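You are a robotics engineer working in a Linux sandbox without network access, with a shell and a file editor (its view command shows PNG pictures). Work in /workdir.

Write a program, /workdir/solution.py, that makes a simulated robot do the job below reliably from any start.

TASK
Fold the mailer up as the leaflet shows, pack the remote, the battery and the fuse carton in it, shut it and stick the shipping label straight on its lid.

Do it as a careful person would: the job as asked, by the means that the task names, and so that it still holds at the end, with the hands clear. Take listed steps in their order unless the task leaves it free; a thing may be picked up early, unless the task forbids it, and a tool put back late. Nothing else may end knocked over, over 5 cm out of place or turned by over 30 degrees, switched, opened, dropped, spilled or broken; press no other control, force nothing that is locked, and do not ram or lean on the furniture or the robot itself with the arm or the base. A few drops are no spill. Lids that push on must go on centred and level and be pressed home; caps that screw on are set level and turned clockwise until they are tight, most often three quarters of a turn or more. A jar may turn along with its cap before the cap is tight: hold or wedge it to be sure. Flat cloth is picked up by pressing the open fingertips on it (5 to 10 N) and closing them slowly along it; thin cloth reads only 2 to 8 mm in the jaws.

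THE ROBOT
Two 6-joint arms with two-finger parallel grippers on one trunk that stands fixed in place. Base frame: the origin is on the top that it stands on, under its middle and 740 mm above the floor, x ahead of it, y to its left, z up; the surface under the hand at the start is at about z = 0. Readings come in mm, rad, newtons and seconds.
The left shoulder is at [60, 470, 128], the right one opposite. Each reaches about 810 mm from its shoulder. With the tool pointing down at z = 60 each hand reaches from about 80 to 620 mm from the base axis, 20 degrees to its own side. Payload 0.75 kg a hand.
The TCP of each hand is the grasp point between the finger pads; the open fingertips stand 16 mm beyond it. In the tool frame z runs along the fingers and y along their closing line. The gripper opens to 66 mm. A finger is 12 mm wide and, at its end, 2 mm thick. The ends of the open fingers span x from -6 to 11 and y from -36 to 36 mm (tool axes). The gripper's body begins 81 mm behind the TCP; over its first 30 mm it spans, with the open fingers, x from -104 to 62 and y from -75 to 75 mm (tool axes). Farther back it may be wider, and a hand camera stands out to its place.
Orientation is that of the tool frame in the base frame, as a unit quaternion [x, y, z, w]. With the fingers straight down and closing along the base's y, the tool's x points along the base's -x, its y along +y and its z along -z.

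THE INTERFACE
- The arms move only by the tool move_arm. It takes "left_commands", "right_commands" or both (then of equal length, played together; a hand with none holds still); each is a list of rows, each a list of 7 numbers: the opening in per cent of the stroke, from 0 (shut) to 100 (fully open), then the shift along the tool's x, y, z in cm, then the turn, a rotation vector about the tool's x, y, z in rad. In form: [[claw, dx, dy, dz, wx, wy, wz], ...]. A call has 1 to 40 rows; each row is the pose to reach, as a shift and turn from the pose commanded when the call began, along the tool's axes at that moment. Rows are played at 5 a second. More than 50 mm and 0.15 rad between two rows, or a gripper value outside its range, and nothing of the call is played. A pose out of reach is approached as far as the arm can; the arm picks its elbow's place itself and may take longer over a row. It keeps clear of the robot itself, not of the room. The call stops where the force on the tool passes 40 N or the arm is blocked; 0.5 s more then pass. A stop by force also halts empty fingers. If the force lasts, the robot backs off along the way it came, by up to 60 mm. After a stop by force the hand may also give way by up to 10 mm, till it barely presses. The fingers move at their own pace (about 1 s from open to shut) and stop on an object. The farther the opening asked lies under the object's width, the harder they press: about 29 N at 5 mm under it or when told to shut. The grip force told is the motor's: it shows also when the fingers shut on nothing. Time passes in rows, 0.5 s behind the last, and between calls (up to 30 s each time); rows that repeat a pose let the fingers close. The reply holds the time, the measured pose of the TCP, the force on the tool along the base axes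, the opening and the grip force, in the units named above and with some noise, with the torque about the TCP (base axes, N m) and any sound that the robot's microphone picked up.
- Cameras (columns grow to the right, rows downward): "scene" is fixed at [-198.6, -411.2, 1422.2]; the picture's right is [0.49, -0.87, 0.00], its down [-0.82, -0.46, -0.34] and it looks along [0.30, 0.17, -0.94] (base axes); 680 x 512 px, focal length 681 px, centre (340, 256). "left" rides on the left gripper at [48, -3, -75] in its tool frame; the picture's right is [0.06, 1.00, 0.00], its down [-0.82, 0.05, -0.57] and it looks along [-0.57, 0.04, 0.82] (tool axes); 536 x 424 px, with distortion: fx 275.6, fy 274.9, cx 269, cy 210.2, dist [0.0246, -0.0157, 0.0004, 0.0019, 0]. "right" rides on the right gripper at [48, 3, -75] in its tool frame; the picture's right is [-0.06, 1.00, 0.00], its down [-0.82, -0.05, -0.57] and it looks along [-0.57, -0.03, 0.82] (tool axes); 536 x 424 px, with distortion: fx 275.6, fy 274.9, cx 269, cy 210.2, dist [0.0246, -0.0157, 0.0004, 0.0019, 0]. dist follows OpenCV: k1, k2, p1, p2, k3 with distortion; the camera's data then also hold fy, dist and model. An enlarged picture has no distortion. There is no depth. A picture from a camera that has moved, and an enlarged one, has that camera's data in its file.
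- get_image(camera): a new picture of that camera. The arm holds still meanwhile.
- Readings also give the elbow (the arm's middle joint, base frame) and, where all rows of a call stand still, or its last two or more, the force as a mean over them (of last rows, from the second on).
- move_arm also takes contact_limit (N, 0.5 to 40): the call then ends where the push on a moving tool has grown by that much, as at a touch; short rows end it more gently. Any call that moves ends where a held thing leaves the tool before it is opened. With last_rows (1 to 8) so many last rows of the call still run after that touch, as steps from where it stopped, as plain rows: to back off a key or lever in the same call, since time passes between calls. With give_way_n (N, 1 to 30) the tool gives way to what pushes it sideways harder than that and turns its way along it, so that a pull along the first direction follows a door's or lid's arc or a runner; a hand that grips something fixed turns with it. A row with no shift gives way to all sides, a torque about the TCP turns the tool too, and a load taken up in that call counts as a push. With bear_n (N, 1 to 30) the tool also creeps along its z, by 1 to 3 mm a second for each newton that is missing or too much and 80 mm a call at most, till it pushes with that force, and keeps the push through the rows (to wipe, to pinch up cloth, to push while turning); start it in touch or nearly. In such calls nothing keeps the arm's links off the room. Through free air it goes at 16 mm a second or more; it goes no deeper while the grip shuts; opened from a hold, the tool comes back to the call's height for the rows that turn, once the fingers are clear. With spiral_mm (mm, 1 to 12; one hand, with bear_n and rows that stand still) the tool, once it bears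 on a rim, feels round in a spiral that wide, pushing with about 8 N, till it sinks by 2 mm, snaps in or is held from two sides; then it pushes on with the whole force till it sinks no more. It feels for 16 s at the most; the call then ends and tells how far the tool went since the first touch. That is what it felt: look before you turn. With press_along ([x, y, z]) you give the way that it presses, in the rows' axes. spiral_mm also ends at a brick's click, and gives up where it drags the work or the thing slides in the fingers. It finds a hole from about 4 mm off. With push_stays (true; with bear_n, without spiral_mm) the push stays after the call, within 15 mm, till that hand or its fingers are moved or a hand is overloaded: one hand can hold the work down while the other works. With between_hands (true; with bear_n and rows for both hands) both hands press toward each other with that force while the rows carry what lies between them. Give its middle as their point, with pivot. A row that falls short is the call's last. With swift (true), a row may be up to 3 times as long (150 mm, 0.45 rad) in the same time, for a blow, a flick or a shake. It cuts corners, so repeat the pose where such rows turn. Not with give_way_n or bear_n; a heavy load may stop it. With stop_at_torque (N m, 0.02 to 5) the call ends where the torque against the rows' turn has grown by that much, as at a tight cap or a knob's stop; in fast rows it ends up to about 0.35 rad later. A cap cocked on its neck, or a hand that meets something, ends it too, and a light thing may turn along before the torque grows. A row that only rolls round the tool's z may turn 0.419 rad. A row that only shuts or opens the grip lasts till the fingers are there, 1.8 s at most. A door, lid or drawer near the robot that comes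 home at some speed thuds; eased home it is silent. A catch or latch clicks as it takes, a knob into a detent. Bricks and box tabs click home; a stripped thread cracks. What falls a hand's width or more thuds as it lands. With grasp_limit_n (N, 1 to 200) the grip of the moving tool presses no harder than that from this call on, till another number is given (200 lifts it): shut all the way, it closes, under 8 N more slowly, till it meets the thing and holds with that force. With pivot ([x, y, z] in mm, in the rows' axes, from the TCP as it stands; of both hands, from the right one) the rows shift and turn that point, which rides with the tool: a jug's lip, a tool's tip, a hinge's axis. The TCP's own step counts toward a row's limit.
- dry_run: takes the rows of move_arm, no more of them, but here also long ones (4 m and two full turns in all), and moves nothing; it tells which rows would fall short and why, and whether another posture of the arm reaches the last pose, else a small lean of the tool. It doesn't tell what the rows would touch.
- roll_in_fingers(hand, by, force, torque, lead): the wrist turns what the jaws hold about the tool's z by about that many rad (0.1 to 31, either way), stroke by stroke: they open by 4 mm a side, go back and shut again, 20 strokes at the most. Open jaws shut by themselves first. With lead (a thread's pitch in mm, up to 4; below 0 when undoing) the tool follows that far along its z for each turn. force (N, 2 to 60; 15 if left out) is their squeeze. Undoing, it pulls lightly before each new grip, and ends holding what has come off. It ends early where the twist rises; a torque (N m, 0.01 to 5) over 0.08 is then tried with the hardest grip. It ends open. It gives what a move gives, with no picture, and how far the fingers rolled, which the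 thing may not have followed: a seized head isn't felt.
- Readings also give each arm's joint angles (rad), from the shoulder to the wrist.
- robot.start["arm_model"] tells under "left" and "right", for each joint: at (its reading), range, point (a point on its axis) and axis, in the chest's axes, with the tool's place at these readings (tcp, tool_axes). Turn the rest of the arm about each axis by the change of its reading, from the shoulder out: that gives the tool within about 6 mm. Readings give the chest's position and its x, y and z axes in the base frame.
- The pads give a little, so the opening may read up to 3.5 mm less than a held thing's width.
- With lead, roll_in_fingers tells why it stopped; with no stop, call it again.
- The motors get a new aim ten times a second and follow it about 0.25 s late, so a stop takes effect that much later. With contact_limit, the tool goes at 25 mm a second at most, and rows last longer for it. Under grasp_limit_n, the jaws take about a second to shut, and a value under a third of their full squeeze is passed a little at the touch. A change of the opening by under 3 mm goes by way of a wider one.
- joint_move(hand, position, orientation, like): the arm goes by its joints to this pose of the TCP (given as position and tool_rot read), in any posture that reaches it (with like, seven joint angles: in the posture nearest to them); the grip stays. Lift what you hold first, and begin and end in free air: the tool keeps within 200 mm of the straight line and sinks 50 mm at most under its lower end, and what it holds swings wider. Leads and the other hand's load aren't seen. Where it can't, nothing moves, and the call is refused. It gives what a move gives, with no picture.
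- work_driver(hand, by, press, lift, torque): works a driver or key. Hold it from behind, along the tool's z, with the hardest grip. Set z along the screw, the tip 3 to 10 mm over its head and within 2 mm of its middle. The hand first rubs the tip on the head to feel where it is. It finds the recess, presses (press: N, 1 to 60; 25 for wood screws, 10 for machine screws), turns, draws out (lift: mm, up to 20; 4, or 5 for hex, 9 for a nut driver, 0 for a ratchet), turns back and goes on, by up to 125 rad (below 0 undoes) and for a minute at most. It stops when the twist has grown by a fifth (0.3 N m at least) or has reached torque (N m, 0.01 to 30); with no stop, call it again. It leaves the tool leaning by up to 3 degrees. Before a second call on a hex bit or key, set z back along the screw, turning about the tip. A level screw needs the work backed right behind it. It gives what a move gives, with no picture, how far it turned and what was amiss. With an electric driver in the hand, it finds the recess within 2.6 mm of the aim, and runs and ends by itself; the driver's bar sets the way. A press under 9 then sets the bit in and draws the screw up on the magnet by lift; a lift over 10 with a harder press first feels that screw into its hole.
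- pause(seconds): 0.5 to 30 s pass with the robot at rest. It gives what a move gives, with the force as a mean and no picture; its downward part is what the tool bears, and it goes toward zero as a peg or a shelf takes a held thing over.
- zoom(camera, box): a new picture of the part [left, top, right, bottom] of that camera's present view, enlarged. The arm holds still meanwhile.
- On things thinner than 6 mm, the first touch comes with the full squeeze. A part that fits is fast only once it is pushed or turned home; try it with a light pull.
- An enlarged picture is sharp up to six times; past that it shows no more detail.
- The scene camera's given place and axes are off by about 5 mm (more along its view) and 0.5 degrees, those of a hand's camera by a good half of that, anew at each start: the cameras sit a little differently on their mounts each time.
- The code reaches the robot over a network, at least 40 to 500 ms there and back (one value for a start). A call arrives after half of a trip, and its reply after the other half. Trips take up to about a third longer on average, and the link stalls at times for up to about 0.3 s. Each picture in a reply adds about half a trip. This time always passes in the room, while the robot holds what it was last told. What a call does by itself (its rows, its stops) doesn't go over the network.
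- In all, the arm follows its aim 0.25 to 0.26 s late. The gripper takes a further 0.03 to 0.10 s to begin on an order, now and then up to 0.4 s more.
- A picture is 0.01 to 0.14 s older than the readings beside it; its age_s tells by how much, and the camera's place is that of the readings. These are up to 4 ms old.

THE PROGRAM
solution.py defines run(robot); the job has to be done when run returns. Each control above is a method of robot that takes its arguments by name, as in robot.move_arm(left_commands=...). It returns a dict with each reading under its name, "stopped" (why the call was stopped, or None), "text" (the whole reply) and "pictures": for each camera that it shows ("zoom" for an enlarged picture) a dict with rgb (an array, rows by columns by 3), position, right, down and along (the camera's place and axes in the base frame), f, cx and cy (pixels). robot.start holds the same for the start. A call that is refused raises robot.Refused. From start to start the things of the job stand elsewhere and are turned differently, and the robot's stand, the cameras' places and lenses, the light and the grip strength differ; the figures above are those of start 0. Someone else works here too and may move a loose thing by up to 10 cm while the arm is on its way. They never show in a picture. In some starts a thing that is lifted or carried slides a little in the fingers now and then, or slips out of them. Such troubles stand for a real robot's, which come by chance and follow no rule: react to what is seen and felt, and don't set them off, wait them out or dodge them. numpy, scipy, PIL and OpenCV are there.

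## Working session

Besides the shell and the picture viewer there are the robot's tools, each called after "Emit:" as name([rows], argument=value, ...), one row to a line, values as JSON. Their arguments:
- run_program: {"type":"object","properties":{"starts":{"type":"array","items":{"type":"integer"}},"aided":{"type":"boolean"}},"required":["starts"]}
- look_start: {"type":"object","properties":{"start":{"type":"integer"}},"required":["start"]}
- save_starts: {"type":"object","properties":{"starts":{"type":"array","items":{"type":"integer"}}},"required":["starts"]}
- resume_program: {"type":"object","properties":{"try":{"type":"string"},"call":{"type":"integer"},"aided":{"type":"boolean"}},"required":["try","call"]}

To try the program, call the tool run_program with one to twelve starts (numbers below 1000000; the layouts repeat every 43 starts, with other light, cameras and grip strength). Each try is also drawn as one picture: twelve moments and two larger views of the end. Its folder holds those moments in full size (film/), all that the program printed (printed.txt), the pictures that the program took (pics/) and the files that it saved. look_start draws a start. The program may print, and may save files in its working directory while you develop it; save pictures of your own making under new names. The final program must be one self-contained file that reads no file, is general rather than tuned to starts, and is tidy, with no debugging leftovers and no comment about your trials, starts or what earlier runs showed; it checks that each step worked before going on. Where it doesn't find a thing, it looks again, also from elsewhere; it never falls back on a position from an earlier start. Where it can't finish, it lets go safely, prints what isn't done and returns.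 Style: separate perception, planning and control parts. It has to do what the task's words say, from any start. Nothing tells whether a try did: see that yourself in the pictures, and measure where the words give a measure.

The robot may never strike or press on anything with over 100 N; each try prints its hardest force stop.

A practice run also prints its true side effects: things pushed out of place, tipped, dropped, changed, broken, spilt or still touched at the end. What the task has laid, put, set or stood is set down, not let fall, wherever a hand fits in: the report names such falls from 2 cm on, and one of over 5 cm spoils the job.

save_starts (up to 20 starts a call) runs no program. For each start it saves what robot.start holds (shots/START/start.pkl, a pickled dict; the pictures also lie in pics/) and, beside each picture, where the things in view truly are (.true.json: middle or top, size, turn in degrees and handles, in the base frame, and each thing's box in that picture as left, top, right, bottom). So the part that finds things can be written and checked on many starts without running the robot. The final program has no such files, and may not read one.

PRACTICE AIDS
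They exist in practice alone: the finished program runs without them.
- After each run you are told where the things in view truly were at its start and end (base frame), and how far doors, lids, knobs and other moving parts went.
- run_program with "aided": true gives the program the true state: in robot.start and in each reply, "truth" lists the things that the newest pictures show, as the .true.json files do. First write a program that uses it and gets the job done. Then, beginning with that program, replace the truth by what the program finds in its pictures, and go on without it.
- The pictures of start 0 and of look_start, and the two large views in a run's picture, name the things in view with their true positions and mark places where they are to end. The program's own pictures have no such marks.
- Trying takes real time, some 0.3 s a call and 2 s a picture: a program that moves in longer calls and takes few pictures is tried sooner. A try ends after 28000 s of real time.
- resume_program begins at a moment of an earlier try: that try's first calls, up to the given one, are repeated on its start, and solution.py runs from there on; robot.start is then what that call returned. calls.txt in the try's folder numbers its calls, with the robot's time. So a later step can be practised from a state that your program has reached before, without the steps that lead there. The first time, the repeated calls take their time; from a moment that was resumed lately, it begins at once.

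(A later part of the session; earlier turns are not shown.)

```bash
cd /workdir; cat src/30_planning.py
```

```text
# ======================================================================
# Planning: ways for the hands, and the room that they need
# ======================================================================
JOINT_LOW, JOINT_HIGH = vec(-3.0, -1.7, -3.0, -2.95, 0.2, -2.95), vec(3.0, 1.2, 2.95, 2.95, 2.15, 2.95)
REACH = 600
AMPLE = 14  # mm to spare beyond which more is no better
FAST = 235
DOWN = np.diag([1., -1, -1])
MIRROR = vec(-1, 1, 1)


class Way:
    """A point on a hand's way: its frame, the opening in mm, and the force in N to push with."""

    def __init__(self, frame, opening, push=(0, 0, 0)):
        self.frame, self.opening, self.push = frame, opening, vec(*push)

    def but(self, up=0, opening=None, push=(0, 0, 0)):
        return Way(self.frame.shifted(UP * up), self.opening if opening is None else opening, push)

    def placed(self, frame):
        return Way(frame @ self.frame, self.opening, frame.R @ self.push)

    def on_side_of(self, hand):
        if hand == 'right':
            return self
        return Way(Frame(self.frame.p * MIRROR, MIRROR[:, None] * self.frame.R * (1, -1, 1)), self.opening, self.push * MIRROR)

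    def points(self):
        return self.frame(np.concatenate([GRIPPER_WIRE, *both_fingers(FINGER_WIRE, self.opening)]))


def hand_axes(lean, camera):
    """The axes of a hand that leans toward (x, y) by so many degrees, with its camera on the side of this bearing."""
    return rot(vec(-lean[1], lean[0], 0) * DEG) @ rot_z(camera * DEG) @ DOWN


def way(point, lean=(0, 0), camera=0, opening=0, finger=(0, 0), push=(0, 0, 0)):
    """The way that puts the middle of the fingertips at a point, or else the tip that lies toward `finger`."""
    R = hand_axes(lean, camera)
    return Way(Frame(vec(*point) - R[:, 1] * np.sign(R[:2, 1] @ finger) * opening / 2, R), opening, push)


HOME = way((230, 15, 250), (10, 0), 0, STROKE)
BESIDE = way((170, -70, 150), (10, -4), 0, 40)


class Plan:
    """A step's moves in the mailer's frame. The worker's and the helper's ways each have +u on their own side."""

    def __init__(self, hand, done=()):
        self.hand, self.moves, self.result, self.done = hand, [], {}, set(done)
        self.worker = self.helper = self.pin = HOME

    def go(self, worker=(), helper=(), brace=0, **how):
        """Adds a move. With `brace`, the helper leans against that share of the worker's push."""
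        if brace:
            helper = [self.pin.but(push=self.pin.push + brace * w.push * (1, -1, 0)) for w in worker]
        self.worker, self.helper = [self.worker, *worker][-1], [self.helper, *helper][-1]
        ways = {hand: [w.on_side_of(hand) for w in ways]
                for hand, ways in ((self.hand, worker), (OTHER[self.hand], helper)) if ways}
        self.moves.append((ways, how))

    def hold(self, spot, force):
        """The helper, from above this spot, pins it down."""
        self.pin = spot.but(push=spot.push - UP * force)
        self.go(helper=[spot.but(12)], learn=0.4)
        self.go(helper=[spot.but(push=self.pin.push * share) for share in (0, 0.5, 1)], speed=50, within=9)

    def leave(self, worker=(), helper=()):
        self.go([*worker, HOME], [*helper, HOME], speed=FAST)

    def expect(self, angles):
        self.result.update(as_seen_by(self.hand, angles))

    def ways(self):
        return {hand: [w for ways, _ in self.moves for w in ways.get(hand, ())] for hand in HANDS}


def pose_of(frame):
    return vec(*frame.p[:2], frame.yaw)


def carried(points, poses):
    """The points as each pose (x, y, yaw) on the table carries them."""
    flat = (points[:, 0] + 1j * points[:, 1]) * np.exp(1j * poses[:, 2:]) + poses[:, :1] + 1j * poses[:, 1:2]
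    return np.stack(np.broadcast_arrays(flat.real, flat.imag, points[:, 2]), -1)


def undersides(points, cell=12):
    """Of the points over each small square of the table, the lowest."""
    points = points[points[:, 2].argsort()]
    return points[np.unique((points[:, :2] // cell) @ (1, 1000), return_index=True)[1]]


def swept(ways):
    return undersides(np.concatenate([w.points() for some in ways.values() for w in some]))


def arm_points(hand, w):
    """Points on a hand and along the middle of its arm."""
    q = inverse(hand, w.frame @ Frame(-TIP))
    elbow = SHOULDER[hand] + rot_z(q[0]) @ rot_y(q[1] + CRANK)[:, 2] * UPPER_ARM
    return np.r_[w.points(), np.linspace(SHOULDER[hand], elbow, 6), np.linspace(elbow, w.frame(-TIP - UP * WRIST_TO_TCP), 8)]


def arms_meet(hand, ways, other_way):
    """Whether an arm on these ways comes too near the other."""
    other = arm_points(OTHER[hand], other_way)
    return any(cdist(arm_points(hand, w), other).min() < 85 for w in ways)


def reach_slack(ways, poses=np.zeros((1, 3))):
    """For each pose of the ways' frame, about how many mm the arms have to spare in reach and joint range."""
    slack = np.full(len(poses), np.inf)
    for hand, some in ways.items():
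        frames = [w.frame @ Frame(-TIP) for w in some]
        tcp = Frame(carried(np.array([f.p for f in frames]), poses), rot_z(poses[:, 2:]) @ np.array([f.R for f in frames]))
        q, wrist = inverse(hand, tcp), tcp.p - tcp.R[..., 2] * WRIST_TO_TCP - SHOULDER[hand]
        q = np.unwrap(q, axis=1)
        slack = np.min([slack, REACH - np.linalg.norm(wrist, axis=-1).max(1),
                        150 * np.minimum(q - JOINT_LOW, JOINT_HIGH - q).min((1, 2))], 0)
    return slack


class Room:
    """What stands on the table: for each thing its height and every place's distance from it."""
    MARGIN = 12

    def __init__(self, things=()):
        self.things = dict(things)

    def adding(self, name, covered, height):
        outside, inside = (cv2.distanceTransform(mask.astype('u1'), cv2.DIST_L2, 5) for mask in (~covered, covered))
        return Room({**self.things, name: (height, (np.minimum(outside, 1000) - inside) * MAP_STEP)})

    def without(self, *names):
        return Room({name: thing for name, thing in self.things.items() if name not in names})

    def only(self, *names):
        return Room({name: self.things[name] for name in names if name in self.things})

    def gaps(self, points):
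        cells = np.moveaxis(map_cells(points), -1, 0)[::-1]
        gaps = np.full(points.shape[:-1], 500.0)
        for height, distance in self.things.values():
            near = points[..., 2] < height + 60
            found = map_coordinates(distance, cells[:, near], order=1, mode='nearest')
            gaps[near] = np.minimum(gaps[near], np.maximum(found, points[near][:, 2] - height))
        return gaps

    def cleared(self, way):
        """The way, shifted no more than it takes to keep the hand off things."""
        if self.gaps(way.points()).min() > self.MARGIN:
            return way
        shifts = corners(np.arange(-75, 76, 15), np.arange(-75, 76, 15), [0])
        gaps = np.minimum(self.gaps(way.points() + shifts[:, None]).min(1), self.MARGIN)
        return way.placed(Frame(shifts[np.argmax(gaps - np.linalg.norm(shifts, axis=1) / 2)]))

    def slack(self, ways, poses=np.zeros((1, 3)), also=np.zeros((0, 3))):
        """For each pose of the ways' frame, the mm to spare for the arms, and for further points that go along."""
        gaps = self.gaps(carried(undersides(np.r_[swept(ways), also]), poses)).min(1)
        return np.minimum(gaps - self.MARGIN, reach_slack(ways, poses))


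def fixtures(clear, mailer, items, label):
    """The room without the loose things: whatever is neither clear table nor one of them counts as tall."""
    known = clear | map_area(mailer.frame(SLABS['blank'].points), 25) | map_area(feeder_outline(label), 40) | map_discs(BASES, 175)
    for name, frame in items.items():
        known |= map_area(frame(rectangle(ITEMS[name])), 30)
    tall = cv2.morphologyEx((~known).astype('u1'), cv2.MORPH_OPEN, np.ones((7, 7))) > 0
    room = Room().adding('tall', tall | map_discs([MAST], 50), 1000)
    for name, radius, height in (('plates', 117, 25), ('bases', 108, 140), ('shoulders', 96, 200), ('upper arms', 68, 380)):
        room = room.adding(name, map_discs(BASES, radius), height)
    return room


def furnish(room, items, label):
    room = room.adding('feeder', map_area(feeder_outline(label)) | map_area(label(rectangle(LABEL))), FEEDER[2])
    for name, frame in items.items():
        room = room.adding(name, map_area(frame(rectangle(ITEMS[name]))), ITEMS[name][2])
    return room


# ---- Where the mailer should stand, and how it gets there
BEST_STATION = vec(300, 0, -90 * DEG)
STATIONS = BEST_STATION + corners(np.arange(-60, 61, 15), np.arange(-165, 166, 15), np.arange(-35, 36, 7) * DEG)


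def coming_steps(mailer, count=9):
    """For each of the next steps, the ways to choose from, and points on the mailer as it should be by then."""
    for later in range(count):
        plans = next_plans(mailer)
        if later and next_step(mailer)[0] is break_side:
            del plans[1:]
        if plans:
            yield [plan.ways() for plan in plans], mailer.points()
            mailer = mailer.changed(None, plans[0].result, plans[0].done)


def best_station(room, steps):
    """The pose with room for the first of the steps and, as far as can be, for those after it."""
    poses = STATIONS
    score = -np.linalg.norm((poses - BEST_STATION) * (1, 1, 300), axis=1) / 40
    for later, (choices, points) in enumerate(steps):
        slack = np.minimum(np.max([room.slack(ways, poses, points) for ways in choices], 0), AMPLE)
        if later:
            score += 0.8 ** later * (np.maximum(slack, 0) + 20 * (slack > 3))
        else:
            good = slack > slack.max() - 8
            poses, score = poses[good], (score + 2 * slack)[good]
    return poses[score.argmax()]


def slide_paths(room, mailer, goal):
    """Rows of poses that take the mailer to the goal, well clear of what is fixed and if possible of the items; the best first."""
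    start, middle = pose_of(mailer.frame), vec(0, 50, 0)
    points = undersides(mailer.points(), 20) - middle
    fixed, loose = room.without(*ITEMS), room.only(*ITEMS)
    turn, tries = wrap(goal[2] - start[2]), []
    for by in [turn] + [turn - np.sign(turn) * 2 * np.pi] * int(abs(turn) > 2):
        ends = np.array([start, (*goal[:2], start[2] + by)])
        ends[:, :2] = carried(middle[None], ends)[:, 0, :2]
        share = np.linspace(0, 1, 12 + int(abs(by) * 9))
        waves = np.sin(np.pi * share[:, None] * np.arange(1, 6))

        def path(x):
            return np.linspace(*ends, len(share)) + waves @ x.reshape(-1, 3) / (1, 1, 250)

        def misfit(x):
            moved = carried(points, path(x))
            return np.r_[np.maximum(30 - fixed.gaps(moved).min(1), 0), 0.1 * np.maximum(30 - loose.gaps(moved).min(1), 0),
                         0.2 * (np.diff(path(x), axis=0) * (1, 1, 250)).ravel()]

        fit = least_squares(misfit, np.zeros(15), x_scale=30, max_nfev=20)
        tries.append((fit.cost, path(fit.x)))
    return [np.c_[carried(-middle[None], poses)[:, 0, :2], poses[:, 2]] for _, poses in sorted(tries, key=lambda t: t[0])]


# Inner corners of the flat mailer: where a fingertip is set down, and where it then lodges.
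NOOKS = {'behind': ((164, 75, 0), (153.5, 64.5, 0)), 'before': ((164, -75, 0), (153.5, -64.5, 0)),
         'tuck': ((101, 254, 0), (90, 246, 0)), 'thumb': ((0, -137, 0), (0, -123, 0))}
NOOK_PAIRS = [('behind', 'before'), ('tuck', 'before'), ('behind', 'thumb'), ('tuck', 'thumb')]


def arms_apart(tips):
    """For rows of places of both hands, how far each is from the other arm, seen from above."""
    gaps = []
    for hand in HANDS:
        arm, to = ((tips[h] - SHOULDER[hand])[:, :2] for h in (hand, OTHER[hand]))
        share = np.clip((arm * to).sum(1) / (arm * arm).sum(1), 0, 1)
        gaps.append(np.linalg.norm(to - arm * share[:, None], axis=1))
    return np.min(gaps, 0)


def run_length(slack):
    """The last index up to which there is room, and the least slack till then."""
    end = np.argmax(np.r_[slack, -1] < 0) - 1
    return end, slack[:end + 1].min(initial=AMPLE)


def nook_posture(room, hand, track):
    """The axes in which a hand can follow a nook farthest, and its slack along the track."""
    options = []
    x, y, _ = SHOULDER[hand] - track[:12, 1].mean(0)
    # A fingertip that is pushed outward over the table digs in when it is near its shoulder, the more so the lower it is.
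    outward = (track[:, 1] - SHOULDER[hand])[:, :2] @ (1, 1j)
    heading = np.diff(np.r_[track[:1, 0], track[:, 1]], axis=0)[:, :2] @ (1, 1j)
    glide = (np.abs(outward) - (305 - 25 * track[0, 0, 2]) * np.cos(np.angle(heading / outward))) / 3
    for lean, veer, camera in product((16, 5), (0, -35, 35), (90, -90)):
        bearing = np.arctan2(y, x) / DEG + veer
        tip = way((0, 0, 0), rot_z(bearing * DEG)[:2, 0] * lean, bearing + camera)
        slack = np.min([glide, *(room.slack({hand: [tip]}, track[:, lodged]) for lodged in (0, 1))], 0)
        options.append((run_length(slack), tip.frame.R, slack))
    return max(options, key=lambda option: option[0])[1:]


def cage(room, path, lift):
    """How far along the path two fingertips in facing nooks can take the flat mailer, and the moves for that."""
    tracks = {(nook, s): carried(np.array(NOOKS[nook]) * (s, 1, 1) + UP * lift, path) for nook, s in product(NOOKS, (1, -1))}
    postures = {(hand, nook): nook_posture(room, hand, tracks[nook]) for hand, nook in product(HANDS, tracks)}

    def merit(nooks):
        apart = arms_apart({hand: tracks[nook][:, 1] for hand, nook in nooks.items()})
        return run_length(np.min([apart - 195, *(postures[pair][1] for pair in nooks.items())], 0))

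    def tip(hand, i, lodged, push=(0, 0, 0)):
        return Way(Frame(tracks[nooks[hand]][i, lodged], postures[hand, nooks[hand]][0]), 0, push)

    def entering(hand):
        outside, lodged = tracks[nooks[hand]][0]
        drag = 4.3 * unit(lodged - outside) - 5 * UP
        return ([tip(hand, 0, 0).but(up) for up in (7, 3, 1)] + [tip(hand, 0, 0, -3 * UP)]
                + [tip(hand, 0, 0, drag), tip(hand, 0, 1, drag), pressing(hand, 0)])

    def pressing(hand, i):
        own, other = (tracks[nooks[h]][:, 1] for h in (hand, OTHER[hand]))
        return tip(hand, i, 1, 3.5 * unit(other[i] - own[i]) + 4.7 * unit(np.gradient(own, axis=0)[i]) * (0 < i < end) - 5 * UP)

    nooks = max((dict(zip(hands, zip(pair, (s, -s)))) for pair, s, hands in product(NOOK_PAIRS, (1, -1), (HANDS, HANDS[::-1]))), key=merit)
    end = merit(nooks)[0]
    return end, [({hand: [tip(hand, 0, 0).but(130)] for hand in HANDS}, dict(speed=FAST, learn=0.5, by_joints=True)),
                 ({hand: [tip(hand, 0, 0).but(16)] for hand in HANDS}, dict(speed=FAST, learn=0.4)),
                 ({hand: entering(hand) for hand in HANDS}, dict(speed=35)),
                 ({hand: [pressing(hand, i) for i in range(1, end + 1)] for hand in HANDS}, dict(speed=90)),
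                 ({hand: [tip(hand, end, 1).but(up) for up in (0, 3, 8, 130)] for hand in HANDS}, {})]


def tow(room, mailer, path):
    """The path's end, and the moves that take the mailer there by its standing front wall."""
    options = []
    for hand in HANDS:
        def grip(i, angle, up, opening):
            return wall_grip(angle, 40).but(up, opening).on_side_of(hand).placed(on_table(*path[i]))

        front, aside = mailer.angles['front'], BESIDE.on_side_of(hand)
        moves = [([aside.placed(mailer.frame), grip(0, front, 45, 40), grip(0, front, 0, 40)], dict(speed=FAST, learn=0.3)),
                 ([grip(0, 88, 0, 20)], {}), ([grip(0, 88, 0, 0)], {}),
                 ([grip(i, 88, 1, 0) for i in range(len(path))], dict(speed=80, turn=0.25)),
                 ([grip(-1, 88, 0, 30)], {}), ([grip(-1, 88, 45, 30), aside.placed(on_table(*path[-1]))], dict(speed=FAST))]
        options.append((room.slack({hand: [w for ways, _ in moves for w in ways]})[0], [({hand: ways}, how) for ways, how in moves]))
    return len(path) - 1, max(options, key=lambda option: option[0])[1]


def plan_slide(room, mailer, goal, stalls):
    """A path to the goal, how far along it the mailer can be taken in one go, and the moves. Each stall lifts the fingertips."""
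    fixed, paths = room.without(*ITEMS), slide_paths(room, mailer, goal)
    if mailer.angles['front'] > WALL_STILL_UP:
        return paths[0], *tow(fixed, mailer, paths[0])
    for lift in (0, 0.8, 1.6)[stalls % 3:]:
        best = max(((path, *cage(fixed, path, lift)) for path in paths), key=lambda option: min(option[1], 10))
        if best[1] > 0:
            break
    return best
```

```bash
cd /workdir; ls runs/053*; cat runs/053_start383/out.txt | cut -c1-260 | head -70; cat tools/mv.sh
```

```text
runs/053_start345:
calls.txt
ck
film
film.png
log.pkl
moves.txt
out.txt
pics
printed.txt
solution.py

runs/053_start347:
calls.txt
ck
film
film.png
log.pkl
moves.txt
out.txt
pics
printed.txt
solution.py

runs/053_start348:
calls.txt
ck
film
film.png
log.pkl
moves.txt
out.txt
pics
printed.txt
solution.py

runs/053_start352:
calls.txt
ck
film
film.png
log.pkl
moves.txt
out.txt
pics
printed.txt
solution.py

runs/053_start354:
calls.txt
ck
film
film.png
log.pkl
moves.txt
out.txt
pics
printed.txt
solution.py

runs/053_start358:
calls.txt
ck
film
film.png
log.pkl
moves.txt
out.txt
pics
printed.txt
solution.py

runs/053_start362:
calls.txt
ck
film
film.png
log.pkl
moves.txt
out.txt
pics
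printed.txt
solution.py

runs/053_start367:
calls.txt
ck
film
film.png
log.pkl
moves.txt
out.txt
pics
printed.txt
solution.py

runs/053_start373:
calls.txt
ck
film
film.png
log.pkl
moves.txt
out.txt
pics
printed.txt
solution.py

runs/053_start381:
calls.txt
ck
film
film.png
log.pkl
moves.txt
out.txt
pics
printed.txt
solution.py

runs/053_start383:
calls.txt
ck
film
film.png
log.pkl
moves.txt
out.txt
pics
printed.txt
solution.py

runs/053_start385:
calls.txt
ck
film
film.png
log.pkl
moves.txt
out.txt
pics
printed.txt
solution.py
calib 9 / 10 (392,62,98.5) gauge (4,-0,0.3)
survey rem err(-3,-4,2.7) bat err(-2,-1,0.7) fus err(-5,-1,2.7) lab err(1,1,2.7)
@19 set_up
  slide to [285.  75. -83.]
  #23 saw remote err(-0,-2,0.1)
  #25 saw remote err(-1,-2,0.1)
  park remote (33,261,-32.6)
  #38 saw battery err(-0,-1,-0.1)
  #40 saw battery err(-0,-2,-0.1)
  park battery (249,425,84.3)
  #58 130s (375,29,47.5) d(-1,2,0.1) 
  #66 160s (433,110,132.1) d(2,3,0.1) wR2
  #74 193s (393,35,34.7) d(-4,0,0.4) wR-1 wL-3
  #82 222s (322,34,-29.9) d(0,-2,0.3) 
  #90 251s (284,55,-59.5) d(-2,-11,3.9) T-2 beR2
  #98 277s (284,73,-84.0) d(1,-2,-1.0) T4 wR3 wL3
calib 8 / 8 (284,73,-84.0) gauge (-2,0,0.3)
@110 raise_front
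  by right slack 4
  #124 336s (285,74,-84.6) d(-1,2,-0.6) F85 T3 feR-3 wR3 feL-3 wL3 doubt0.04
  #127 336s (285,74,-84.6) d(0,-1,-0.0) F85 feR-3 feL-3 wL3 doubt0.04
  #130 336s (285,74,-84.5) d(0,-1,-0.0) F85 feR-3 feL-3 doubt0.04
@131 raise_front
  by right slack 5
  #145 434s (285,75,-84.6) d(0,-1,-0.1) F88 T3 feR-11 feL-11 doubt0.04
  #148 434s (285,74,-84.6) d(0,-1,-0.0) F88 T3 feR-11 feL-11 doubt0.04
  #151 434s (285,74,-84.6) d(0,-1,-0.1) F88 feR-11 feL-11 wL3 doubt0.04
@152 raise_front
  by right slack 5
  #166 532s (285,75,-84.6) d(-0,-1,-0.1) F88 T3 feR-11 feL-11 doubt0.04
  #169 532s (285,75,-84.6) d(-0,-1,-0.1) F88 T3 feR-11 feL-11 doubt0.04
  #172 532s (285,75,-84.6) d(-0,-1,-0.1) F88 feR-11 feL-11 wL3 doubt0.04
@173 raise_front
  by right slack 6
  GET CLEAR None
END 578s real 1174s F87 feR-11 feL-11 | rem[-208 -236    8] -128 t0 bat[-354   -5    8] 169 t0 fus[-477  -15    8] 172 t0 shi[ 288 -198   75] 15 t0
#!/bin/bash
# mv.sh run_start from to [parts regex]
awk -v a=$2 -v b=$3 '/^#/{n=substr($1,2)+0; if(n>=a&&n<=b)print}' /workdir/runs/$1/moves.txt | python3 -c "
import sys,re
for l in sys.stdin:
    a,b=l.split('|'); a=re.sub(r'-?\d+\.\d*',lambda m:str(round(float(m[0]))),a); a=re.sub(r' \d+s \w*:',' :',a).replace(' ]',']')
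    print(a.strip(),'|',*re.findall(r'\[.*\] \S+',b.replace(',','')),*re.findall(r'\b(?:${4:-[a-zA-Z]+})-?\d+',b))"
```

```bash
cd /workdir; cat src/40_control.py; tools/mv.sh 053_start383 110 124 'F|B' | cut -c1-250
```

```text
# ======================================================================
# Control
# ======================================================================
class Blocked(Exception):
    """A force, or the end of their reach, stopped the hands."""


class CannotGoOn(Exception):
    """The job can't be finished."""


def sag(q):
    """How far the arm's own weight draws its joints from their commands."""
    upper, fore, bend = q[1] + CRANK, q[1] + q[2], q[4]
    hand = rot_y(fore) @ rot_z(q[3]) @ rot_y(bend)
    return vec(0, 15 * np.sin(upper) + 11.7 * np.sin(fore) + 1.6 * hand[0, 2], 7.5 * np.sin(fore) + 1.8 * hand[0, 2],
               -8.3 * np.sin(fore) * hand[1, 2], -5 * hand[2, 0], 0) / 1000


class Arm:
    """Turns true hand frames into commands, allowing for the joints' errors, friction and give."""
    PLAY = vec(2.8, 16, 9.2, 3.3, 4, 3.3) / 1000
    STIFFNESS = vec(170, 270, 320, 65, 200, 50) * 1000
    ENDS = vec(-3.03, -1.79, 0.05, -3.03, -1.81, -3.03), vec(3.03, 1.21, 3.08, 3.03, 2.18, 3.03)

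    def __init__(self, hand, reply):
        self.hand, self.model = hand, ArmModel(hand)
        self.read(reply)
        self.mount = self.told_mount = (self.tcp @ Frame(TIP)).inverse() @ View(reply['pictures'][hand]).frame
        self.sent, self.adrift = self.tcp, True
        self.aim = Way(self.frame, min(self.width, STROKE))
        self.wanted, self.lean, self.bias = self.q, np.zeros(6), np.zeros(6)

    def read(self, reply):
        self.tcp = Frame(reply[self.hand + '_position'], Rotation.from_quat(reply[self.hand + '_tool_rot']).as_matrix())
        self.q = inverse(self.hand, self.tcp)
        self.width, self.joints = reply[self.hand + '_width'], reply[self.hand + '_joint angles']

    @property
    def frame(self):
        return self.model.frame(self.q)

    def command(self, way):
        q = self.model.angles(way.frame)
        give = np.zeros(6)
        if way.push.any():
            here = forward(self.hand, q)(TIP)
            levers = np.array([forward(self.hand, q + d)(TIP) - here for d in np.eye(6) * 1e-4]) / 1e-4
            give = levers @ way.push / self.STIFFNESS
        pressing_in_place = way.push.any() and np.allclose(q, self.wanted, atol=1e-6)
        self.lean = np.clip(self.lean + (q - self.wanted) / 0.0015, -1, 1) * (not pressing_in_place)
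        self.wanted = q
        return forward(self.hand, np.clip(q + self.lean * self.PLAY + give - sag(q) - self.bias, *self.ENDS))

    def camera(self, q):
        return self.model.frame(q) @ self.model.camera_turn @ self.mount

    def by_joints(self, ways, room):
        """The same ways with others between them, so that each joint turns evenly."""
        route = [self.aim]
        for goal in ways:
            ends = route[-1].frame, goal.frame
            a, b = map(self.model.angles, ends)
            count = int(np.abs(b - a).max() / 0.14) + 2
            for q, z in zip(np.linspace(a, b, count)[1:-1], np.linspace(ends[0].p[2], ends[1].p[2], count)[1:-1]):
                frame = self.model.frame(q)
                route.append(room.cleared(Way(frame.shifted(UP * max(z - frame.p[2], 0)), goal.opening)))
            route.append(goal)
        return route[1:]

    def rest(self):
        """The command that leaves the joints where they are, with no pull against their friction."""
        self.lean = np.zeros(6)
        return self.command(self.aim)

    def rows(self, commands):
        steps = [(self.sent.inverse() @ w.frame, np.clip(w.opening / STROKE, 0, 1) * 100) for w in commands]
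        return [[float(x) for x in (claw, *step.p / 10, *rot_vector(step.R))] for step, claw in steps]


ROW_LIMITS = vec(49, 0.146)


def step_size(a, b, limits):
    step = a.frame.inverse() @ b.frame
    return max(vec(np.linalg.norm(step.p), np.linalg.norm(rot_vector(step.R))) / limits)


def rows_between(last, goal, limits):
    return max(1, int(np.ceil(max(step_size(last[hand], goal[hand], limits) for hand in HANDS) - 0.02)))


class Rig:
    """Both arms, the cameras and the microphone."""

    def __init__(self, robot):
        self.robot, self.clicks, self.room = robot, 0, Room()
        self.arms = {hand: Arm(hand, robot.start) for hand in HANDS}
        self.scene = View(robot.start['pictures']['scene'])

    def __getitem__(self, hand):
        return self.arms[hand]

    def commands(self, ways, speed, turn):
        """Each hand's commanded frame and opening, row by row."""
        rows, legs = [], max(map(len, ways.values()), default=1)
        for i in range(legs):
            last = {hand: self[hand].aim for hand in HANDS}
            goal = {hand: ways[hand][i] if i < len(ways.get(hand, ())) else last[hand] for hand in HANDS}
            count = rows_between(last, goal, (speed / 5, turn / 5))
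            eased = [count - 0.45, count - 0.13] if i == legs - 1 and rows_between(last, goal, (9, 0.04)) > count else []
            for k in vec(*range(1, count), *eased, count) / count:
                rows.append({})
                for hand, arm in self.arms.items():
                    a, b = last[hand], goal[hand]
                    arm.aim = Way(a.frame.toward(b.frame, k), b.opening, a.push + (b.push - a.push) * k)
                    rows[-1][hand] = Way(arm.command(arm.aim) if hand in ways else arm.rest(), b.opening)
        return rows

    def within_limits(self, rows):
        """The row last sent and these, with others between them where a step is longer than the robot takes."""
        fine = [{hand: Way(self[hand].sent, 0) for hand in HANDS}]
        for row in rows:
            last, parts = fine[-1], rows_between(fine[-1], row, ROW_LIMITS)
            fine += [{hand: Way(last[hand].frame.toward(w.frame, (i + 1) / parts), w.opening) for hand, w in row.items()}
                     for i in range(parts)]
        return fine

    def anchor(self, arm):
        """Rows count from the last command, which isn't told at the start or after a call has ended early. This sets it anew."""
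        with suppress(self.robot.Refused):
            reply = self.robot.joint_move(hand=arm.hand, position=arm.sent.p.tolist(), like=arm.joints,
                                          orientation=Rotation.from_matrix(arm.sent.R).as_quat().tolist())
            arm.read(reply)
            arm.adrift = bool(reply['stopped'])

    def play(self, rows):
        """Plays the rows. Where a call ends early for a harmless reason, the next one takes up from there."""
        while rows:
            for arm in self.arms.values():
                if arm.adrift:
                    self.anchor(arm)
            rows = self.within_limits(rows)
            reply = self.robot.move_arm(**{hand + '_commands': self[hand].rows([row[hand] for row in rows[1:41]]) for hand in HANDS})
            self.clicks += (reply.get('heard') or '').count('click')
            let_go = re.search(r'stopped in row (\d+).*left the tool', reply['text'])
            short = re.findall(r'(left|right) hand out of reach.*?row (\d+).*?short by ([\d.]+) mm and ([\d.]+) rad', reply['text'])
            played = max(1, int(let_go[1]) - 1) if let_go else int(short[0][1]) if short else min(40, len(rows) - 1)
            missed = {hand: max(vec(float(shift), float(turn)) / ROW_LIMITS) for hand, _, shift, turn in short}
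            for hand, arm in self.arms.items():
                arm.read(reply)
                before, last = rows[played - 1][hand], rows[played][hand]
                share = min(missed.get(hand, 0) / max(step_size(before, last, ROW_LIMITS), 1e-6), 1)
                arm.sent = arm.tcp if reply['stopped'] else last.frame.toward(before.frame, share)
                arm.adrift |= bool(reply['stopped'] or short)
            if (reply['stopped'] and not let_go) or max(missed.values(), default=0) > 0.45:
                for arm in self.arms.values():
                    arm.wanted, arm.aim = arm.q, Way(arm.frame, arm.aim.opening)
                raise Blocked(reply['stopped'] or 'a pose is out of reach')
            rows = rows[played + 1:]

    def move(self, ways, speed=160, turn=0.68, learn=0, wait=0, by_joints=False, till_clicks=np.inf, within=np.inf):
        """Takes the hands through their ways together, at mm and rad a second; learns that share of the final error."""
        if self.clicks >= till_clicks:
            return
        if by_joints:
            ways = {hand: self[hand].by_joints(some, self.room) for hand, some in ways.items()}
        if len(ways) == 1:
            self.make_way(*ways, *ways.values())
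        self.play(self.commands(ways, speed, turn))
        for arm in map(self.arms.get, ways):
            if np.linalg.norm(arm.frame.p - arm.aim.frame.p) > within:
                raise Blocked(f'the {arm.hand} hand missed its place')
            if not arm.aim.push.any():
                arm.bias += learn * np.clip(arm.q - arm.wanted, -0.015, 0.015)
        if wait:
            self.play(self.commands({}, speed, turn) * int(wait * 5))

    def make_way(self, hand, ways):
        """Swings the other arm outward, if it stands by where this one has to go."""
        other = self[OTHER[hand]]
        if other.aim.frame.p[2] > 240 and arms_meet(hand, ways, other.aim):
            shoulder = Frame(SHOULDER[other.hand])
            aside = other.aim.placed(shoulder @ on_table(0, 0, 0.8 * SIDE[hand]) @ shoulder.inverse())
            self.play(self.commands({other.hand: other.by_joints([near_shoulder(other.hand, aside, 270)], self.room)}, FAST, 0.73))

    def perform(self, moves, frame=Frame()):
        """Makes the moves and tells whether all were made. Blocked hands that have pushed on nothing yet go back as they came."""
        trail = [{hand: [self[hand].aim] for hand in HANDS}]
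        try:
            for ways, how in moves:
                placed = {hand: [w.placed(frame) for w in some] for hand, some in ways.items()}
                self.move(placed, **how)
                trail.append(placed)
            return True
        except Blocked:
            if any(w.push.any() for ways in trail for some in ways.values() for w in some):
                self.let_go()
                return False
        for ways in reversed(trail):
            self.move({hand: some[::-1] for hand, some in ways.items()}, by_joints=True)
        return False

    def has_room(self, hand, ways):
        """Whether the robot would let a hand go through these ways, and a little nearer to its body still."""
        arm = self[hand]
        route = arm.by_joints([near_shoulder(hand, ways[0], 220)], self.room)[::-2][::-1]
        route += [w.placed(Frame(4 * unit((SHOULDER[hand] - w.frame.p) * (1, 1, 0)))) for w in ways]
        rows = arm.rows([Way(forward(hand, arm.model.angles(w.frame)), w.opening) for w in route])
        return "robot's body" not in self.robot.dry_run(**{hand + '_commands': rows})['text']

    def swing(self, hand, *ways, learn=0):
        """Takes one hand through free air, if need be by a detour on which it can turn freely."""
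        try:
            self.move({hand: ways}, FAST, 0.73, learn, by_joints=True)
        except Blocked:
            detour = [near_shoulder(hand, w, max(w.frame.p[2], 170)) for w in (self[hand].aim, ways[0])]
            self.move({hand: [*detour, *ways]}, FAST, 0.73, learn, by_joints=True)

    def let_go(self):
        """Both hands ease off, let go of any card and rise; one by one and away from their shoulders, if that is refused."""
        def rising(hand, out):
            here = Way(self[hand].frame, min(self[hand].width + 12, STROKE) * (self[hand].width > 1))
            clear = here.placed(Frame(out * unit((here.frame.p - SHOULDER[hand]) * (1, 1, 0)))).but(out)
            return [clear] * 3 + [clear.but(max(170 - clear.frame.p[2], 0))]

        try:
            self.move({hand: rising(hand, 0) for hand in HANDS}, 80)
        except Blocked:
            for hand in HANDS:
                with suppress(Blocked):
                    self.move({hand: rising(hand, 20)}, 80)

    def look(self, hand):
        """A view from a hand's camera, with the frame that it truly has."""
        arm = self[hand]
        view = View(self.robot.get_image(camera=hand)['pictures'][hand])
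        view.hand, view.q = hand, inverse(hand, view.frame @ arm.told_mount.inverse() @ Frame(-TIP))
        view.frame = arm.camera(view.q)
        if arm.mount is not arm.told_mount:
            self.hide_fingers(view)
        return view

    def hide_fingers(self, view):
        arm = self[view.hand]
        for finger in both_fingers(FINGER, arm.width):
            view.hide((view.frame @ arm.mount.inverse())(finger))

    def overview(self):
        """The scene camera's view of the table, enlarged."""
        at = self.scene.project(corners((-60, 700), (-600, 600), [0]))
        height, width = self.scene.free.shape
        box = [int(x) for x in (*np.maximum(at.min(0), 0), *np.minimum(at.max(0), (width, height)))]
        return View(self.robot.zoom(camera='scene', box=box)['pictures']['zoom'], self.scene.frame)


#111 :1165 r[45 -104 108] e[0 1 2] F[8 -3 -1] w66 l[45 43 49] e[0 0 2] F[-5 -6 0] w0 | [284 71 2] -84
#112 :1166 l[45 42 16] e[0 -1 2] F[1 2 3] w0 | [284 71 2] -84
#113 :1166 l[46 42 5] e[1 -1 2] F[5 2 22] w0 | [284 71 2] -84
#114 :1168 r[46 -103 16] e[1 0 0] F[-1 0 2] w66 | [284 71 2] -84
#115 :1169 r[47 -95 4] e[2 2 -1] F[10 -18 3] w66 l[46 42 5] e[1 -1 2] F[3 9 25] w0 | [284 71 2] -84
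#116 :1170 r[57 -44 54] e[12 24 -10] F[7 -3 -1] w66 l[45 43 5] e[0 0 2] F[0 3 23] w0 | [284 71 2] -84 F8
#117 :1172 r[45 -75 73] e[0 1 -3] F[-1 1 -3] w66 l[45 43 5] e[0 0 2] F[4 2 24] w0 | [284 71 2] -84 F8
#118 :1174 r[45 -107 18] e[0 0 1] F[0 1 2] w66 l[45 43 5] e[0 0 2] F[1 -2 17] w0 | [284 71 2] -84 F8
#120 :1176 r[45 4 42] e[0 0 4] F[2 -4 6] w34 l[45 43 5] e[0 0 2] F[0 2 20] w0 | [285 72 2] -85 F142
#121 :1177 r[46 -56 58] e[1 1 -5] F[-8 2 -1] w40 l[45 43 5] e[0 0 2] F[-2 -3 18] w0 | [285 72 2] -85 F84
#122 :1180 r[229 17 253] e[-1 2 2] F[-1 0 -3] w66 l[-231 15 250] e[-1 0 0] F[3 3 2] w66 | [285 72 2] -85 F84
```

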